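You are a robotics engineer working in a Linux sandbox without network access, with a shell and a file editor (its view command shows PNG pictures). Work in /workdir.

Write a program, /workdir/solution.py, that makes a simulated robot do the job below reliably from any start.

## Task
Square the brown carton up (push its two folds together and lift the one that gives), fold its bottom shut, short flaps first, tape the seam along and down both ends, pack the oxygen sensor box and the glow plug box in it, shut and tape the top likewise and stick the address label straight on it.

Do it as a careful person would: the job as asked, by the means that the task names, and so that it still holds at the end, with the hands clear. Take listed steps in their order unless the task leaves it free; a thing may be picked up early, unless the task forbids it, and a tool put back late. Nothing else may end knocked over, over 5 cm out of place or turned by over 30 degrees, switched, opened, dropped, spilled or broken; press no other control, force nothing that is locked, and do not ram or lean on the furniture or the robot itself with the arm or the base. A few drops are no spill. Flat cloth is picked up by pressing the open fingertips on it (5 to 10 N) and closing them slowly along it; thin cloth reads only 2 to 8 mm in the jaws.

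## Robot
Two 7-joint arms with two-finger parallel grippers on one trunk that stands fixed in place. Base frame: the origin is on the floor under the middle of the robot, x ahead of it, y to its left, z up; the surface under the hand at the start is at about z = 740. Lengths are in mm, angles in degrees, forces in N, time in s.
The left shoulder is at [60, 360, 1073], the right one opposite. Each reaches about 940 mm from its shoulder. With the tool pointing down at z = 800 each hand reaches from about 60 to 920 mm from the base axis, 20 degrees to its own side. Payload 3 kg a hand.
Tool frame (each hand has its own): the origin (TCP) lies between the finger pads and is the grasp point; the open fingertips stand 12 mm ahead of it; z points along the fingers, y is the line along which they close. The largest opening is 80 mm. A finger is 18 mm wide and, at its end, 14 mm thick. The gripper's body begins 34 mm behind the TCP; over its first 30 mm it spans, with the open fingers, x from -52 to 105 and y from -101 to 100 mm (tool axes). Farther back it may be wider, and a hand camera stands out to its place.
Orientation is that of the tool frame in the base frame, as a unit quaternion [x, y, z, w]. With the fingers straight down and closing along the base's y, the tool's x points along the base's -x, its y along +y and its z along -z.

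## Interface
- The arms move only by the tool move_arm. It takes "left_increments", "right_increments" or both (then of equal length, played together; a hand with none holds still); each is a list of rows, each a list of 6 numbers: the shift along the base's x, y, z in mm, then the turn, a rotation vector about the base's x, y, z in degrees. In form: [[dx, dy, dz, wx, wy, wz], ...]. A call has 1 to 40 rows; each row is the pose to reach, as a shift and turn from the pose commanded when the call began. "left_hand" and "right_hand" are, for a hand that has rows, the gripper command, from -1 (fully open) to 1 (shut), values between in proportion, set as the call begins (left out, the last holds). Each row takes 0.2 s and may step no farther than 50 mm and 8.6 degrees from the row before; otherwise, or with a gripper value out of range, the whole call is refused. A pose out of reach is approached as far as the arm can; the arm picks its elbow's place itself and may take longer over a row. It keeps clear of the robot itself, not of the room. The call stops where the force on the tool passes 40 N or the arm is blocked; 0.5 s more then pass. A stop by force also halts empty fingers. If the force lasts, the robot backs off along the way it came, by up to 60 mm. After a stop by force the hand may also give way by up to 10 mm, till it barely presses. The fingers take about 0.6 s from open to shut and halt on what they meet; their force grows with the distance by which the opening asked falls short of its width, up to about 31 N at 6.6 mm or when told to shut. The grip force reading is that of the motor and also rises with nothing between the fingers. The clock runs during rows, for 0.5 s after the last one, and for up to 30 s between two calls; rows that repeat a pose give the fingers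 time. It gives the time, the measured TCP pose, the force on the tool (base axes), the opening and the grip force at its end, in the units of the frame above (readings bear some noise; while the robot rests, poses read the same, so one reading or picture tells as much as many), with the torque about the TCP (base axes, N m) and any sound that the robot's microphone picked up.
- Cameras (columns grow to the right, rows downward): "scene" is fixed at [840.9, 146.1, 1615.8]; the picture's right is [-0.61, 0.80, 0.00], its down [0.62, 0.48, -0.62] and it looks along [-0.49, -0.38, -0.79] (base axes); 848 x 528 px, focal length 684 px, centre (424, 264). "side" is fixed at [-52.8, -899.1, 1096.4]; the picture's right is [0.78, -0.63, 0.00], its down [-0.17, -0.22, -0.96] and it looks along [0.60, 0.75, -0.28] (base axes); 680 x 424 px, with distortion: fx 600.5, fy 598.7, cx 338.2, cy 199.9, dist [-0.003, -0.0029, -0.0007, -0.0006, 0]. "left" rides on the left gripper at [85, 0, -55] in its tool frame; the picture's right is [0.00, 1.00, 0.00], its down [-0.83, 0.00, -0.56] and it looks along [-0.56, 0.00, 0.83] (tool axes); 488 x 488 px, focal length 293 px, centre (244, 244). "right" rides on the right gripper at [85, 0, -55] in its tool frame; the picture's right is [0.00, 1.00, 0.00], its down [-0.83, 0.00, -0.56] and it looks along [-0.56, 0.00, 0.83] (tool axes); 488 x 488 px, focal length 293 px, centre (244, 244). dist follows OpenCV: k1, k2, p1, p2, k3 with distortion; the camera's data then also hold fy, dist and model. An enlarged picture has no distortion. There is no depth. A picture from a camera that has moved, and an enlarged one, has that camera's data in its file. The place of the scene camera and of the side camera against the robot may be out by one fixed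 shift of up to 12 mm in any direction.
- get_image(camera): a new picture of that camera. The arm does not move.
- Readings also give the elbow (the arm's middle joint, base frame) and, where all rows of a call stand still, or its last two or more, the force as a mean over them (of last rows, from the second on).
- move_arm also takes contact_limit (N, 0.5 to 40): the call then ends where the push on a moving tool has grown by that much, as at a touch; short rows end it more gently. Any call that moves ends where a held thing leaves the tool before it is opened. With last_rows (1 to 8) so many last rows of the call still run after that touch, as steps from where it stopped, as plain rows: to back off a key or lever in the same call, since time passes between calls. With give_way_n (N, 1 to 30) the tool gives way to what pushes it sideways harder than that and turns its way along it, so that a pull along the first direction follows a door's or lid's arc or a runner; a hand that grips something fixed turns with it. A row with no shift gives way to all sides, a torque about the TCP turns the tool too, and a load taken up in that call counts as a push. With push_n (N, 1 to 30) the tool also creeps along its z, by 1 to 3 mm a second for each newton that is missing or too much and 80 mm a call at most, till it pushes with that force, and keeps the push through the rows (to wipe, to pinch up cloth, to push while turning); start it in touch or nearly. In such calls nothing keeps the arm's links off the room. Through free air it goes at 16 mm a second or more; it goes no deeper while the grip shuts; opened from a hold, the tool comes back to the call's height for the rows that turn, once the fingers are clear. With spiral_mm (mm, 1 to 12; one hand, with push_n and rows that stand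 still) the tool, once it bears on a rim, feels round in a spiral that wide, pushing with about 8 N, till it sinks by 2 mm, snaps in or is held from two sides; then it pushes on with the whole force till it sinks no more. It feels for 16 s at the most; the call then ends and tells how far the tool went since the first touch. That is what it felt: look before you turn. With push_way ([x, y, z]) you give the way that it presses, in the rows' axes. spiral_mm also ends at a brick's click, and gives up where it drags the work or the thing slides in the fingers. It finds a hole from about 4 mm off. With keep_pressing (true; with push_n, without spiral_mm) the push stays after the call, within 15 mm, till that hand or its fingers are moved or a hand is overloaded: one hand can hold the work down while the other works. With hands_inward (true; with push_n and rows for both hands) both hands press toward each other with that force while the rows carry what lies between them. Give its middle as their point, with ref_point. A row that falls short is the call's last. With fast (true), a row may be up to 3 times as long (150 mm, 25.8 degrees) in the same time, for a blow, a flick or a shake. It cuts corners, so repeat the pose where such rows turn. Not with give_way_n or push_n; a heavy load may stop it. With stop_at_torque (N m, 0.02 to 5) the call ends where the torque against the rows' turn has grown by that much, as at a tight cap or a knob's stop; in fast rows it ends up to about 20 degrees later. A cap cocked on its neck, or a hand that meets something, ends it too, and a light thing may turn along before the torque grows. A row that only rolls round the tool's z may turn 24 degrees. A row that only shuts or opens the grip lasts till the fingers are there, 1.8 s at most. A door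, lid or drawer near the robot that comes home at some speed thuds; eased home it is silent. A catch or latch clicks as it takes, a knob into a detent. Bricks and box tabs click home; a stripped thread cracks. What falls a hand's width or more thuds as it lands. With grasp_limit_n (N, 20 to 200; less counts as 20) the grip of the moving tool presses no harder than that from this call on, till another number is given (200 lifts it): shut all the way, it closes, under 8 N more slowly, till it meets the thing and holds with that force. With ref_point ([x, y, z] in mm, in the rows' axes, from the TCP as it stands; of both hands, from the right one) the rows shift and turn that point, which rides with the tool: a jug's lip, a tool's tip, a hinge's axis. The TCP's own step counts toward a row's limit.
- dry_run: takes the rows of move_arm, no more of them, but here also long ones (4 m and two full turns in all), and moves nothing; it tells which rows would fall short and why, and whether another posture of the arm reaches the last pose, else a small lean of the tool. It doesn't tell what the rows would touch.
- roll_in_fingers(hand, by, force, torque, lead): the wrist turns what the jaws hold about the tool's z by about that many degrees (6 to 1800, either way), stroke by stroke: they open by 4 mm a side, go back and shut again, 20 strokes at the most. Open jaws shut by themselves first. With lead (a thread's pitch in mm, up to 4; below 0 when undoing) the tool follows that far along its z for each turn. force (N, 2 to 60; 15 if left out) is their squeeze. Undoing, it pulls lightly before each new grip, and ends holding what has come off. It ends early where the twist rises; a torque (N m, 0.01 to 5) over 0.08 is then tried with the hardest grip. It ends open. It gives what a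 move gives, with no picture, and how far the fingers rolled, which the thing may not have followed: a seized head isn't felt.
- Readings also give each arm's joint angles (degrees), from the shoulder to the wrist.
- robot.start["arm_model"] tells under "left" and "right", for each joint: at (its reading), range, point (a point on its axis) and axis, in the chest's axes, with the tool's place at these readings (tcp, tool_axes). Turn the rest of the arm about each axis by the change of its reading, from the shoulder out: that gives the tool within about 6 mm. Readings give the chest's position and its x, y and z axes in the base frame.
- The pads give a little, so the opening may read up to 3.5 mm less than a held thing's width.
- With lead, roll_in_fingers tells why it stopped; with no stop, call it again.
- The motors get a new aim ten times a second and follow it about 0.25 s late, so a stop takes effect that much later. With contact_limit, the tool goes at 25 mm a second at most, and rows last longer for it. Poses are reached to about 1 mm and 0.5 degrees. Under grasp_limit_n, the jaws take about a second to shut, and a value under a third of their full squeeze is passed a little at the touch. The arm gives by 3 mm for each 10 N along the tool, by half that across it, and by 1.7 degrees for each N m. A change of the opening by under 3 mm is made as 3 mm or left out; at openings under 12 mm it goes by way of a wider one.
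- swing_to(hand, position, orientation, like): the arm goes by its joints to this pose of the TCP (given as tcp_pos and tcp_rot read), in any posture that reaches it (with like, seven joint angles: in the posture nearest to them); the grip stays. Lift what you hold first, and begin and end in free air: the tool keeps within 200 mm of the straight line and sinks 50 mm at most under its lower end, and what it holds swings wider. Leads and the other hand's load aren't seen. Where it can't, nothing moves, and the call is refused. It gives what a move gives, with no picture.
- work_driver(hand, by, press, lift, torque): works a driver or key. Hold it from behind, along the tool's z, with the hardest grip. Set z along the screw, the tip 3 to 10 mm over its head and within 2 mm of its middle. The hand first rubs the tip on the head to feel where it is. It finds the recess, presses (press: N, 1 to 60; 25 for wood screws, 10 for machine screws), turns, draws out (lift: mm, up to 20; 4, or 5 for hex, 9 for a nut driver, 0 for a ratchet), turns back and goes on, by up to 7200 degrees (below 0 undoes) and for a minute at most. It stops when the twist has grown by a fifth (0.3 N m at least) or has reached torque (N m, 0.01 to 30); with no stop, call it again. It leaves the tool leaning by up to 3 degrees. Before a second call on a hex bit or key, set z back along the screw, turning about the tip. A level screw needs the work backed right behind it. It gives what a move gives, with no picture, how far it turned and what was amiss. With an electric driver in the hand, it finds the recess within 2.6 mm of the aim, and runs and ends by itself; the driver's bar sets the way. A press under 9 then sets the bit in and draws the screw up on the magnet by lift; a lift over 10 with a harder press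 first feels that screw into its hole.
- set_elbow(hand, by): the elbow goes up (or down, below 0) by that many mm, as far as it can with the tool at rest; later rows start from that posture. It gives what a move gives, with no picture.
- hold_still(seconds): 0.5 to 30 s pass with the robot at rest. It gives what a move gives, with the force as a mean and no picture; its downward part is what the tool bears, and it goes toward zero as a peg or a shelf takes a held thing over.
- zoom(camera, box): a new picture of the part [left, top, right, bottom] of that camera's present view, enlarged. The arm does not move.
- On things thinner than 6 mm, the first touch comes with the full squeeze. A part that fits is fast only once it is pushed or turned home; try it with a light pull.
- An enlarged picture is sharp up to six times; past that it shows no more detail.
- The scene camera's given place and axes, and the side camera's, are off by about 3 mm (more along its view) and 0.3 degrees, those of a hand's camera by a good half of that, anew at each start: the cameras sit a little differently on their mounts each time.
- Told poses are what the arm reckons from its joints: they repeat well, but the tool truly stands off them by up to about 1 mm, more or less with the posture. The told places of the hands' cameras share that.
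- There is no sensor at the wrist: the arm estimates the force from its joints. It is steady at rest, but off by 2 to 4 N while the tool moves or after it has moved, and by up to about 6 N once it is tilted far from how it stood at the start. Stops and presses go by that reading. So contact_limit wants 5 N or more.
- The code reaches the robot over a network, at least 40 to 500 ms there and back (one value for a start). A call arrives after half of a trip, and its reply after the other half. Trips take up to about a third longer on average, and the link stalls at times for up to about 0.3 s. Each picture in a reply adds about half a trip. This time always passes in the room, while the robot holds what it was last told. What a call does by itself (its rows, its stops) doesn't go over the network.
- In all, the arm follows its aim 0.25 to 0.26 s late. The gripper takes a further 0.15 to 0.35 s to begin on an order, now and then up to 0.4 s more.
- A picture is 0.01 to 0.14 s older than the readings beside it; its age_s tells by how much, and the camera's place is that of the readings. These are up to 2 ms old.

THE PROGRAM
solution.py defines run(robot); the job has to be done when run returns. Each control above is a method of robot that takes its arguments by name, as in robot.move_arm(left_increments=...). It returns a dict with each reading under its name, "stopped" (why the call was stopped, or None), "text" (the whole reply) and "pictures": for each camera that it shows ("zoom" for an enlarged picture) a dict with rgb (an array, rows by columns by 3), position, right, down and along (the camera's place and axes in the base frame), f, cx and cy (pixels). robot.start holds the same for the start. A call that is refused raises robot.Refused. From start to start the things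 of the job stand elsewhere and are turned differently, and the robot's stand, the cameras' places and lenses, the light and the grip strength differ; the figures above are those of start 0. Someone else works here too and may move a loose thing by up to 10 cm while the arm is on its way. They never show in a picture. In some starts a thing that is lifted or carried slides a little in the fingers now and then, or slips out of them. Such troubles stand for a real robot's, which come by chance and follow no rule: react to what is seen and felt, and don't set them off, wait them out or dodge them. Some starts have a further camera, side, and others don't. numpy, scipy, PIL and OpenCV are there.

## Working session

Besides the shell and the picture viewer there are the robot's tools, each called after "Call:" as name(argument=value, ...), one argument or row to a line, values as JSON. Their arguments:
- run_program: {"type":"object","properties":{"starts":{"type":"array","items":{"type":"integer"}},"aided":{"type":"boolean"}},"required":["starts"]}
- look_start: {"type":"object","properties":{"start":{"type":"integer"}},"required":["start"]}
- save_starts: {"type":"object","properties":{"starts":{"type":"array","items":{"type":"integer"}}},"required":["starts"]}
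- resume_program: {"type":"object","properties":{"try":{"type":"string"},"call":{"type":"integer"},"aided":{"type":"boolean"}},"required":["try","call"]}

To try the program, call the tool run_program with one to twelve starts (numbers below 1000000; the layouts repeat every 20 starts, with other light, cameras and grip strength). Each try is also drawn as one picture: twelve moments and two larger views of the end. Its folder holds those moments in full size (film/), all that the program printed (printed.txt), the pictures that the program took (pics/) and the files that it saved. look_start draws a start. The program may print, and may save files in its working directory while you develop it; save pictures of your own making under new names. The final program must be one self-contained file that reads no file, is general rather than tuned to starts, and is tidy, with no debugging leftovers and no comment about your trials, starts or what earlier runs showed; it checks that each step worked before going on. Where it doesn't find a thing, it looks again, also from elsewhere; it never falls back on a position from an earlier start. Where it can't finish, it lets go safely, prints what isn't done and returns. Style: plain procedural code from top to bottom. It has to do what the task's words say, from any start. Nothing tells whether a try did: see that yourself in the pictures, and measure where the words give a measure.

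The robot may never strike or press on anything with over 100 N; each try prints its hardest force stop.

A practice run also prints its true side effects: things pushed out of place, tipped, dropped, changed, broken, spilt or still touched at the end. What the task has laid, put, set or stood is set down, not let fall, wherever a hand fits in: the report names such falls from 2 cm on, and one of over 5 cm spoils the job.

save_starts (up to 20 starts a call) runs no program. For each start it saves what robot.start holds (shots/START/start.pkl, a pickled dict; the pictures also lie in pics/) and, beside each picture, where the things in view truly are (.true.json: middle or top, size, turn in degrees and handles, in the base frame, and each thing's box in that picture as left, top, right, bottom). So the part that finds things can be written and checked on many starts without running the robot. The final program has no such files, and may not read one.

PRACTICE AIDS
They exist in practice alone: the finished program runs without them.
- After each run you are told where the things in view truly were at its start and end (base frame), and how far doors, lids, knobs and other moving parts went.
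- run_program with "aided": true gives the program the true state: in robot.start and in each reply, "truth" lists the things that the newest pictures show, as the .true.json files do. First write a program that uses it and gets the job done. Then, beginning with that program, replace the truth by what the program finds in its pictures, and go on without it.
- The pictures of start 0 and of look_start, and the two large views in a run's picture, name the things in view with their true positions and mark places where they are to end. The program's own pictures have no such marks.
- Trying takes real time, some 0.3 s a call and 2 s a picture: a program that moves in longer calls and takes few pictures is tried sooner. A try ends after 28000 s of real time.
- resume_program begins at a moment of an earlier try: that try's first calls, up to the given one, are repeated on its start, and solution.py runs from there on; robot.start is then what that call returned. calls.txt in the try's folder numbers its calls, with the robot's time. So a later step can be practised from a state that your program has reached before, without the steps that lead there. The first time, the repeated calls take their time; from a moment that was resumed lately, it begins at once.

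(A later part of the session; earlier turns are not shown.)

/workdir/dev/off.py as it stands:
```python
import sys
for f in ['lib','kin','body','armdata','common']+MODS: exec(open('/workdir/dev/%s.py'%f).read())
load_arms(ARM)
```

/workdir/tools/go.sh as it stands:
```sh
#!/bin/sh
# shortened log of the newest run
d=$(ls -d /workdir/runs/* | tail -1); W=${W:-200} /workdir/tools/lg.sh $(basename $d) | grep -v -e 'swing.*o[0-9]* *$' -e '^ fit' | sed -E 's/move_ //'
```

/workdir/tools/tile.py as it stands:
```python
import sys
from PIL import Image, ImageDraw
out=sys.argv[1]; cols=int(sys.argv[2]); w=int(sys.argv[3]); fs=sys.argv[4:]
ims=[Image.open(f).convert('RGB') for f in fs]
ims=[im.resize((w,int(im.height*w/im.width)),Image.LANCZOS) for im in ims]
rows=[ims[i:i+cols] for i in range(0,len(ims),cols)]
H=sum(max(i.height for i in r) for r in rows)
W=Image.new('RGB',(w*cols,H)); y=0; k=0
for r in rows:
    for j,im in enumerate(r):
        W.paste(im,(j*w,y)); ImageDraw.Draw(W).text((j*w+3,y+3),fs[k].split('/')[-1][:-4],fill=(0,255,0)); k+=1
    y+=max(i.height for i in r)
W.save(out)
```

```bash
cd /workdir && tools/go.sh | tail -40; ls runs/089_start0 runs/089_start0/pics | head -40; cat tools/layouts.py; cat out/o27.py; cat out/o41.py
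```

```text
STEP 9 set it upright call 208 t 490.4
 #209 swing L[528 38 1245] F[0 -1 -2] o45 R[464 -318 1128] F[-2 2 -5] o45.1 | [424 -93 864] -80.0 t92 bbf=90 fbf=90 lbf=90 lw=88 rbf=90
 #210 swing L[528 38 1245] F[1 2 -1] o45 R[486 -338 1291] F[-1 0 -2] o45.1 
 #211 L[528 37 1245] F[0 2 -2] o45 R[485 -339 1291] F[-2 0 -2] o45.1 
 #212 L[528 37 1245] F[0 2 -2] o80 R[485 -339 1291] F[-1 0 -2] o79.9 
 carton [439.1 -179.8 10.1] [] true front [424.0, -93.0, 864.0] yaw -80.0 tilt 92 mid [439.5 -178.5 863.5] bbf=90 fbf=90 lbf=90 lw=88 rbf=90
 #215 swing L[240 -154 1155] F[-1 0 -2] o80 R[485 -339 1291] F[-1 0 0] o79.9 
 #216 L[240 -155 1155] F[-2 0 -4] o80 R[486 -339 1291] F[-1 0 0] o79.9 
 #217 L[269 -163 985] F[-2 0 -2] o50 R[485 -339 1291] F[-2 0 0] o79.9 
 #218 L[309 -174 985] F[-3 2 -3] o50 R[485 -339 1291] F[-2 0 0] o79.9 
 #219 L[309 -174 985] F[-3 2 -3] o3 R[485 -339 1291] F[-2 0 0] o79.9 | [424 -93 864] -78.0 t92 bbf=90 fbf=90 lbf=90 lw=88 rbf=90
 #220 L[603 -121 921] F[-3 2 -1] o3 R[485 -339 1291] F[-1 1 0] o79.9 | [473 -84 793] 8.0 t90 bbf=90 fbf=90 lbf=90 lw=88 rbf=90
 #221 L[603 -121 920] F[-2 1 -1] o49 R[485 -339 1291] F[-1 1 0] o79.9 | [473 -84 792] 8.0 t90 bbf=90 fbf=90 lbf=90 lw=88 rbf=90
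 #222 L[598 -92 1054] F[1 0 -3] o49 R[486 -339 1291] F[-1 0 -1] o79.9 
 #223 swing L[458 1 1260] F[0 1 -1] o49 R[486 -338 1291] F[-2 0 -1] o79.9 
 #224 swing L[458 0 1261] F[-1 2 0] o49 R[458 -343 1261] F[-2 1 -1] o79.9 
 #225 L[458 1 1260] F[-2 1 0] o49 R[458 -342 1261] F[-2 1 0] o79.9 
 #226 L[458 0 1261] F[0 0 0] o79 R[458 -342 1261] F[-2 1 0] o79.9 
 carton [488.3 -173.5 7.9] [0.2 0 -1.5 -0.9 -2.3] true front [473.0, -84.0, 792.0] yaw 8.0 tilt 90 mid [487.5 -169.5 792 ] bbf=90 fbf=90 lbf=90 lw=88 rbf=90
DONE to 9 call 228
runs/089_start0:
calls.txt
film
film.png
log.txt
pics
printed.txt
solution.py
state10.pkl
state9.pkl

runs/089_start0/pics:
261_left.json
261_left.png
262_right.json
262_right.png
276_left.json
276_left.png
277_right.json
277_right.png
import json,glob,numpy as np,cv2
def layout(n):
    t={}
    for f in sorted(glob.glob('/workdir/shots/%d/pics/*.true.json'%n)):
        d=json.load(open(f))
        for x in (d if isinstance(d,list) else d.get('things',d)): t[x['name']]=x
    return t
if __name__=='__main__':
    ims=[]
    for n in range(20):
        t=layout(n); im=np.full((400,480,3),255,np.uint8); s=0.33
        P=lambda x,y:(int(200-y*s),int(390-x*s))
        def rect(c,a,b,yaw,col):
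            u=np.array([np.cos(np.radians(yaw)),np.sin(np.radians(yaw))]); v=np.array([-u[1],u[0]])
            pts=[P(*(np.array(c[:2])+u*i*a/2+v*j*b/2)) for i,j in((1,1),(1,-1),(-1,-1),(-1,1))]
            cv2.polylines(im,[np.array(pts)],True,col,2)
        for x in range(0,1200,100): cv2.line(im,P(x,700),P(x,-900),(230,230,230))
        for y in range(-900,700,100): cv2.line(im,P(0,y),P(1200,y),(230,230,230) if y else (150,150,150))
        for y in (360,-360): cv2.circle(im,P(60,y),int(80*s),(0,0,0),1)
        row=[n]
        for k,col in (('oxygen sensor box',(255,0,0)),('glow plug box',(0,128,255)),('label feeder',(50,50,50)),('red tape gun',(0,0,255)),('leaflet',(0,160,0))):
            if k in t: rect(t[k]['centre'],t[k]['size'][0],t[k]['size'][1],t[k]['yaw'],col); row.append((k[:3],[int(v) for v in t[k]['centre'][:2]],int(t[k]['yaw'])))
        c=t.get('brown carton')
        if c:
            y=np.radians(c['yaw']); m=np.array(c['centre'][:2])+85*np.array([np.cos(y),np.sin(y)]); rect(m,410,272,c['yaw'],(30,90,150)); row.append(('car',[int(v) for v in m],int(c['yaw'])))
        print(*row)
        cv2.putText(im,str(n),(5,20),0,0.7,(0,0,0),2); cv2.rectangle(im,(0,0),(479,399),(0,0,0)); ims.append(im)
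    cv2.imwrite('/workdir/out/layouts.png',np.vstack([np.hstack(ims[i:i+4]) for i in range(0,20,4)]))
exec(open('/workdir/tools/off.py').read())
xs,ys=(440,480,520,560,600),(-340,-300,-260,-220,-180)
azs=(-90,-82,-75,-68,-60,-52,-45)
def T(name,paths,H,**k): table(name+' H%d'%H,lambda C:rehearse(at([place(*c,H) for c in C],paths),**k)[0],xs,ys,azs)
def tp(l0,l1,xh,cam,lt=-10):
    A=(-100,0,0,180); B=(xh,0,0,cam); away=(-400,170,80,135)
    rows=[((-100,110,0,180),(165,70,l0)),(A,(150,-55,l0)),(A,(134,-55,l0)),(A,(134,10,l0)),(A,(110,10,lt)),(A,(30,10,lt)),((-100,40,0,180),(30,10,lt)),(away,(30,10,lt)),(away,(-120,10,lt)),
      ((-400,230,80,cam),(-134,10,l1)),((-200,210,70,cam),(-134,10,l1)),((xh,150,0,cam),(-134,10,l1)),(B,(-134,10,l1)),(B,(-134,-55,l1)),(B,(-130,-55,40)),((xh,130,0,cam),(-160,-40,45))]
    p=paired([(holding(*h),gun_at(*k)) for h,k in rows]); return {'right':p['right'],'left':p['left']}
def lay(n,boxes=False):
    set_layout(n,boxes); world['blocks']['trunk']=[block(np.eye(4),(-400,-130,0),(-60,130,1700))]
if __name__=='__main__':
  lay(0)
  for H in (RIM,HALF[2]):
    p=tp(-40,55,0,90)
    T('right only',{'right':p['right']},H,loads={'right':GUN_LOAD},seeds=30)
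    T('both',p,H,loads={'right':GUN_LOAD},seeds=30)
import sys; argv3=sys.argv; sys.argv=['x']
exec(open('/workdir/out/o27.py').read().replace("if __name__=='__main__'","if 0"))
def costs(T,strokes): return [float(rehearse(at([T],p),loads=l,seeds=20)[0][0].round(1)) for p,l in strokes]
if 'o41' in argv3[0]:
 for n in map(int,argv3[1:]):
  out=[]
  for H in (RIM,HALF[2]):
    lay(n,H==RIM); world['carton']=place(max(450,world['edge'][0]+110),-230,55)
    strokes=[(taping_paths(),{'right':GUN_LOAD}),(long_flap_folding(),{}),(pinching(0),{})]
    t=time.time(); T=best_place(np.arange(7,43,3.5),strokes,rim_points(HALF),rim_points((90,50)),H)
    out.append('%s %s clear%.0f %.0fs'%(np.r_[T[:2,3],azimuth(T)],costs(raised(T,H),strokes),clearance(apply(T,rim_points(HALF)),0),time.time()-t))
  print(n,*out,flush=True)
```

```bash
cd /workdir && ls dev; for r in 044 045 046; do d=$(ls -d runs/${r}_* | head -1); echo "== $d"; sed -n '/^def run/,$p' $d/solution.py | head -60; done | cut -c1-220
```

```text
armdata.py
body.py
common.py
e1.py
e10.py
e11.py
e12.py
e13.py
e14.py
e15.py
e16.py
e17.py
e18.py
e19.py
e2.py
e20.py
e21.py
e22.py
e23.py
e3.py
e4.py
e5.py
e6.py
e7.py
e8.py
e9.py
flap.py
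flip.py
gun.py
harness.py
kin.py
lib.py
off.py
old_dial.py
sq.py
x.py
x1.py
x2.py
x3.py
x_collect.py
== runs/044_start12
def run(robot):
    begin(robot)
    try: main(robot)
    except Halt: print('HALT'); report('halt'); flaps()
def carton_now():
    t=truth('brown carton'); e1=-rot(Z,t['yaw'])@X; e2=np.cross(e1,Z)
    return V(*t['centre'])+e2*86.75,e1,e2
def hold_poses(c,e1,up,gap):
    return [(c+s*e1*(123.5+12+gap),frame(-s*e1,up)) for s in (1,-1)]
def both(L,**kw):
    return move(left=[a for a,b in L],right=[b for a,b in L],**kw)
def flaps():
    t=truth(); c=t.get('brown carton',{})
    print('    ',c.get('centre'),c.get('yaw'),c.get('tilt'),' '.join('%s=%.0f'%(''.join(w[0] for w in n.split()[2:]),x['now']) for n,x in sorted(t.items()) if 'now' in x))
def lab(tag):
    t=truth(); print(tag,'F',force('left'),'o',S['last']['left_opening'],extra(S['last']),[(n,x['centre'],x['yaw'],x['tilt'],x['size']) for n,x in t.items() if 'address' in n],t.get('label feeder',{}).get('centre'))
def main(robot):
    L=truth('address label'); c=V(*L['centre']); d=rot(Z,L['yaw']+90)@X; side=np.cross(Z,d)
    def P(at,p):
        z=d*np.cos(np.radians(p))-Z*np.sin(np.radians(p)); return at,frame(z,side)
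    end=c-d*57
    swing_for('right',[view_pose(end,unit(side*0.9-Z*0.45),-Z,330)])
    snap('right','feeder',at=end+d*20,size=200)
    g=end+d*4
    path=[P(g-d*40+Z*120,45),P(g-d*30,45),P(g,45),P(g+Z*80-d*40,45)]
    swing_for('left',path)
    ok(go('left',path[1],opening=36)); ok(go('left',path[2],step=6)); snap('right','at',at=end+d*20,size=200); lab('at')
    jaws('left',0); wait(1); snap('right','shut',at=end+d*20,size=200); lab('shut')
    for k,(b,u) in enumerate(((0,10),(5,25),(15,50),(30,80),(40,120))):
        ok(go('left',P(g-d*b+Z*u,45),step=4)); snap('right','up%d'%k,at=end+d*20+Z*40,size=260); lab('up%d'%k)
    snap('left','own')
== runs/045_start12
def run(robot):
    begin(robot)
    try: main(robot)
    except Halt: print('HALT'); report('halt'); flaps()
def carton_now():
    t=truth('brown carton'); e1=-rot(Z,t['yaw'])@X; e2=np.cross(e1,Z)
    return V(*t['centre'])+e2*86.75,e1,e2
def hold_poses(c,e1,up,gap):
    return [(c+s*e1*(123.5+12+gap),frame(-s*e1,up)) for s in (1,-1)]
def both(L,**kw):
    return move(left=[a for a,b in L],right=[b for a,b in L],**kw)
def flaps():
    t=truth(); c=t.get('brown carton',{})
    print('    ',c.get('centre'),c.get('yaw'),c.get('tilt'),' '.join('%s=%.0f'%(''.join(w[0] for w in n.split()[2:]),x['now']) for n,x in sorted(t.items()) if 'now' in x))
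def lab(tag):
    t=truth(); print(tag,'F',force('left'),'o',S['last']['left_opening'],extra(S['last']),[(x['centre'],x['yaw'],x['tilt']) for n,x in t.items() if 'address' in n])
def main(robot):
    d=rot(Z,17)@X; side=np.cross(Z,d)
    def P(at,p):
        z=d*np.cos(np.radians(p))-Z*np.sin(np.radians(p)); return at,frame(z,side)
    E=V(360,-230,750.5)
    go('right',view_pose(E+d*50,unit(side*0.9-Z*0.4),-Z,330))
    look=lambda n:(snap('right',n,at=E+d*45+Z*25,size=210),lab(n))
    def A(p,q,dz=0):
        back=lambda a:-d*np.cos(np.radians(a))+Z*np.sin(np.radians(a))
        return P(E+d*114+back(q)*76+back(p)*33+Z*dz,p)
    ok(go('left',A(45,57,100)));ok(go('left',A(45,57,10),step=15)); look('above')
    ok(go('left',A(45,50,-1),A(50,35,-1),step=4)); look('touch')
    ok(go('left',A(55,20,-1),A(62,0,0),step=4)); look('flat')
    ok(go('left',A(62,0,-3),step=2)); look('press')
    jaws('left',24); wait(1); look('open')
    for k in range(4):
        ok(shift('left',-d*12+Z*(0 if k<2 else 8),step=3)); look('back%d'%k)
== runs/046_start12
def run(robot):
    begin(robot)
    try: main(robot)
    except Halt: print('HALT'); report('halt'); flaps()
def carton_now():
    t=truth('brown carton'); e1=-rot(Z,t['yaw'])@X; e2=np.cross(e1,Z)
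    return V(*t['centre'])+e2*86.75,e1,e2
def hold_poses(c,e1,up,gap):
    return [(c+s*e1*(123.5+12+gap),frame(-s*e1,up)) for s in (1,-1)]
def both(L,**kw):
    return move(left=[a for a,b in L],right=[b for a,b in L],**kw)
def flaps():
    t=truth(); c=t.get('brown carton',{})
    print('    ',c.get('centre'),c.get('yaw'),c.get('tilt'),' '.join('%s=%.0f'%(''.join(w[0] for w in n.split()[2:]),x['now']) for n,x in sorted(t.items()) if 'now' in x))
def lab(tag):
    t=truth(); print(tag,'F',force('left'),'Fr',force('right'),'o',S['last']['left_opening'],extra(S['last'])[1:],[(x['centre'],x['yaw'],x['tilt']) for n,x in t.items() if 'address' in n])
def main(robot):
    d=rot(Z,30)@X; side=np.cross(Z,d)
    H=lambda z:(V(440,-370,z+12),frame(-Z,-Y))
    ok(shift('right',(0,0,120)))
    swing_for('right',[H(900),H(750)])
    ok(go('right',H(765),opening=40)); go('right',H(735),step=3,contact_limit=12); lab('hold')
    ok(shift('left',(0,0,-12),step=3)); lab('low')
    for k in range(7):
        ok(shift('left',-d*4,step=3)); lab('back%d'%k)
    ok(shift('left',-d*20+Z*10,step=3)); lab('off')
    ok(shift('left',Z*150)); ok(go('right',H(900)))
    L=truth('address label'); c=V(*L['centre']); 
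    go('left',view_pose(c,unit(-side*0.7-Z*0.7),-Z,300)); snap('left','free',at=c,size=200); lab('free')
    d=rot(Z,L['yaw']+90)@X
    c[2]=750
    for u in (-40,0,40):
        p=lambda z:(c+d*u+Z*(z+12),frame(-Z,-d))
        ok(go('right',p(50),opening=20)); go('right',p(-10),step=4,contact_limit=6); lab('press'); ok(go('right',p(50),step=10))
        ok(go('right',p(120))); snap('left','pressed',at=c,size=200); lab('after')
```

```bash
cd /workdir && for r in 044 045 046; do d=$(ls -d runs/${r}_* | head -1); echo "== $d"; cut -c1-200 $d/printed.txt | tail -28; ls $d; done
```

```text
== runs/044_start12
    right score 5.7 miss 0.0 room 0 [ -8.  46.  -7. 105.  69. 114.  25.] -> [ -8.  46.  -7. 105.  69. 114.  25.]
    left score 10.7 miss 0.0 room 0 [ 29.  16.  27. 125. -73.  52.  36.] -> [ 30.  22.  26. 124. -78.  52.  41.]
at F [-0.3  1.6  1.1] o 36.0 [] [('address label', [548.0, -33.0, 815.0], -73.0, 0, [76.0, 114.0, 0.0])] [573.0, -26.0, 777.0]
shut F [ 2.8  5.3 14.3] o 11.9 [] [('address label', [548.0, -33.0, 817.0], -73.0, 0, [76.0, 114.0, 0.0])] [573.0, -26.0, 777.0]
up0 F [1.6 4.6 9. ] o 6.8 [] [('address label', [549.0, -33.0, 821.0], -73.0, 0, [76.0, 114.0, 0.0])] [573.0, -26.0, 777.0]
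up1 F [3.3 3.9 2.4] o 0.3 [] [('address label', [534.0, -37.0, 841.0], -73.0, 44, [76.0, 114.0, 0.0])] [573.0, -26.0, 777.0]
up2 F [ 2.1  2.9 -2.5] o 0.3 [] [('address label', [530.0, -38.0, 840.0], -73.0, 25, [76.0, 114.0, 0.0])] [573.0, -26.0, 777.0]
up3 F [ 0.5  2.  -1.8] o 0.3 [] [('address label', [508.0, -44.0, 855.0], -73.0, 45, [76.0, 114.0, 0.0])] [573.0, -26.0, 777.0]
up4 F [ 0.   1.9 -1.6] o 0.3 [] [('address label', [493.0, -50.0, 889.0], -73.0, 55, [76.0, 114.0, 0.0])] [573.0, -26.0, 777.0]
calls.txt
film
film.png
pics
printed.txt
solution.py
v01_feeder.json
v01_feeder.png
v02_at.json
v02_at.png
v03_shut.json
v03_shut.png
v04_up0.json
v04_up0.png
v05_up1.json
v05_up1.png
v06_up2.json
v06_up2.png
v07_up3.json
v07_up3.png
v08_up4.json
v08_up4.png
v09_own.json
v09_own.png
== runs/045_start12
  stopped: stopped in row 6 (right hand): the arm was blocked (hand on something outside); the commanded pose is now the measured one
above F [-0.4  2.6  2.3] o 0.3 ['hardest press of base, trunk or arm so far: 63 N'] [([440.0, -206.0, 801.0], -73.0, 56)]
touch F [0.5 1.4 1.7] o 0.3 ['hardest press of base, trunk or arm so far: 63 N'] [([432.0, -207.0, 783.0], -73.0, 36)]
flat F [-1.6  5.2 11.8] o 0.3 ['hardest press of base, trunk or arm so far: 63 N'] [([427.0, -210.0, 767.0], -73.0, 2)]
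press F [-3.6  7.7 17. ] o 0.7 ['hardest press of base, trunk or arm so far: 63 N'] [([427.0, -210.0, 767.0], -73.0, 2)]
open F [-1.6  2.7  0.4] o 24.3 ['hardest press of base, trunk or arm so far: 63 N'] [([420.0, -211.0, 764.0], -72.0, 1)]
back0 F [1.6 3.4 0.2] o 24.3 ['hardest press of base, trunk or arm so far: 63 N'] [([411.0, -211.0, 761.0], -70.0, 1)]
back1 F [0.8 4.  0.5] o 24.5 ['hardest press of base, trunk or arm so far: 63 N'] [([398.0, -211.0, 760.0], -66.0, 1)]
back2 F [0.2 3.4 0. ] o 24.5 ['hardest press of base, trunk or arm so far: 63 N'] [([382.0, -210.0, 764.0], -61.0, 1)]
back3 F [ 0.5  1.9 -1.2] o 24.3 ['hardest press of base, trunk or arm so far: 63 N'] [([365.0, -211.0, 769.0], -54.0, 1)]
calls.txt
film
film.png
pics
printed.txt
solution.py
v01_above.json
v01_above.png
v02_touch.json
v02_touch.png
v03_flat.json
v03_flat.png
v04_press.json
v04_press.png
v05_open.json
v05_open.png
v06_back0.json
v06_back0.png
v07_back1.json
v07_back1.png
v08_back2.json
v08_back2.png
v09_back3.json
v09_back3.png
== runs/046_start12
    right score 10.4 miss 0.0 room 0 [ -1. -12.  -1. 159.  -0.  32. -91.] -> [ -1.  19.  -0. 157.   1.   4. -92.]
  stopped: stopped in row 7 (right hand): the force on the tool changed by as much as was asked; the commanded pose now lies on the row's line, as far along as the tool got
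hold F [-0.2  2.5 -0.3] Fr [ 0.6  0.7 -0.8] o 24.3 ["stopped in row 7 (right hand): the force on the tool changed by as much as was asked; the commanded pose now lies on the row's line, as far along a
low F [0.1 1.8 1. ] Fr [ 0.7  1.3 -1.5] o 24.3 [] [([372.0, -211.0, 763.0], -58.0, 1)]
back0 F [ 1.4  3.1 -1.4] Fr [ 0.6  0.9 -0.8] o 24.3 [] [([368.0, -212.0, 763.0], -56.0, 1)]
back1 F [ 1.   3.6 -1.7] Fr [ 0.8  1.2 -1.3] o 24.3 [] [([364.0, -213.0, 763.0], -55.0, 1)]
back2 F [ 0.5  3.5 -1. ] Fr [ 0.7  1.  -0.9] o 24.3 [] [([363.0, -213.0, 761.0], -55.0, 1)]
back3 F [ 0.1  3.1 -0.6] Fr [ 0.7  1.2 -0.7] o 24.3 [] [([362.0, -214.0, 759.0], -55.0, 1)]
back4 F [ 0.5  3.7 -0.1] Fr [ 0.7  1.2 -0.7] o 24.3 [] [([361.0, -215.0, 751.0], -55.0, 1)]
back5 F [ 0.8  3.1 -0.6] Fr [ 0.7  0.9 -1. ] o 24.3 [] [([361.0, -215.0, 751.0], -55.0, 1)]
back6 F [ 0.2  2.8 -1.2] Fr [ 0.6  1.7 -1.2] o 24.3 [] [([361.0, -215.0, 751.0], -55.0, 1)]
  short left [ 301.1 -257.8  786.9] [ 294.  -261.5  790.8] ['left hand out of reach, approached as far as the arm can: row 6 (row 6: the arm would meet the other arm; short by 4.0 mm and 0.0 degrees)'
HALT
halt t=76 | l p[ 301. -258.  787.] F[-1.1  1.6 -1.3] o24.3 | r p[ 440. -370.  765.] F[ 0.6  1.  -1.3] o40.0 ['left hand out of reach, approached as far as the arm can: row 6 (row 6: the arm would meet
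     None None None bbf=0 btf=0 bw=178 fbf=0 ftf=0 lbf=0 ltf=-0 lw=2 rbf=-0 rtf=-0 rw=2
calls.txt
film
film.png
pics
printed.txt
solution.py
```

```bash
cd /workdir && python3 tools/tile.py out/t.png 4 400 runs/044_start12/v02_at.png runs/044_start12/v03_shut.png runs/044_start12/v06_up2.png runs/044_start12/v08_up4.png runs/045_start12/v01_above.png runs/045_start12/v03_flat.png runs/045_start12/v05_open.png runs/045_start12/v09_back3.png
```

```text
(no output)
```

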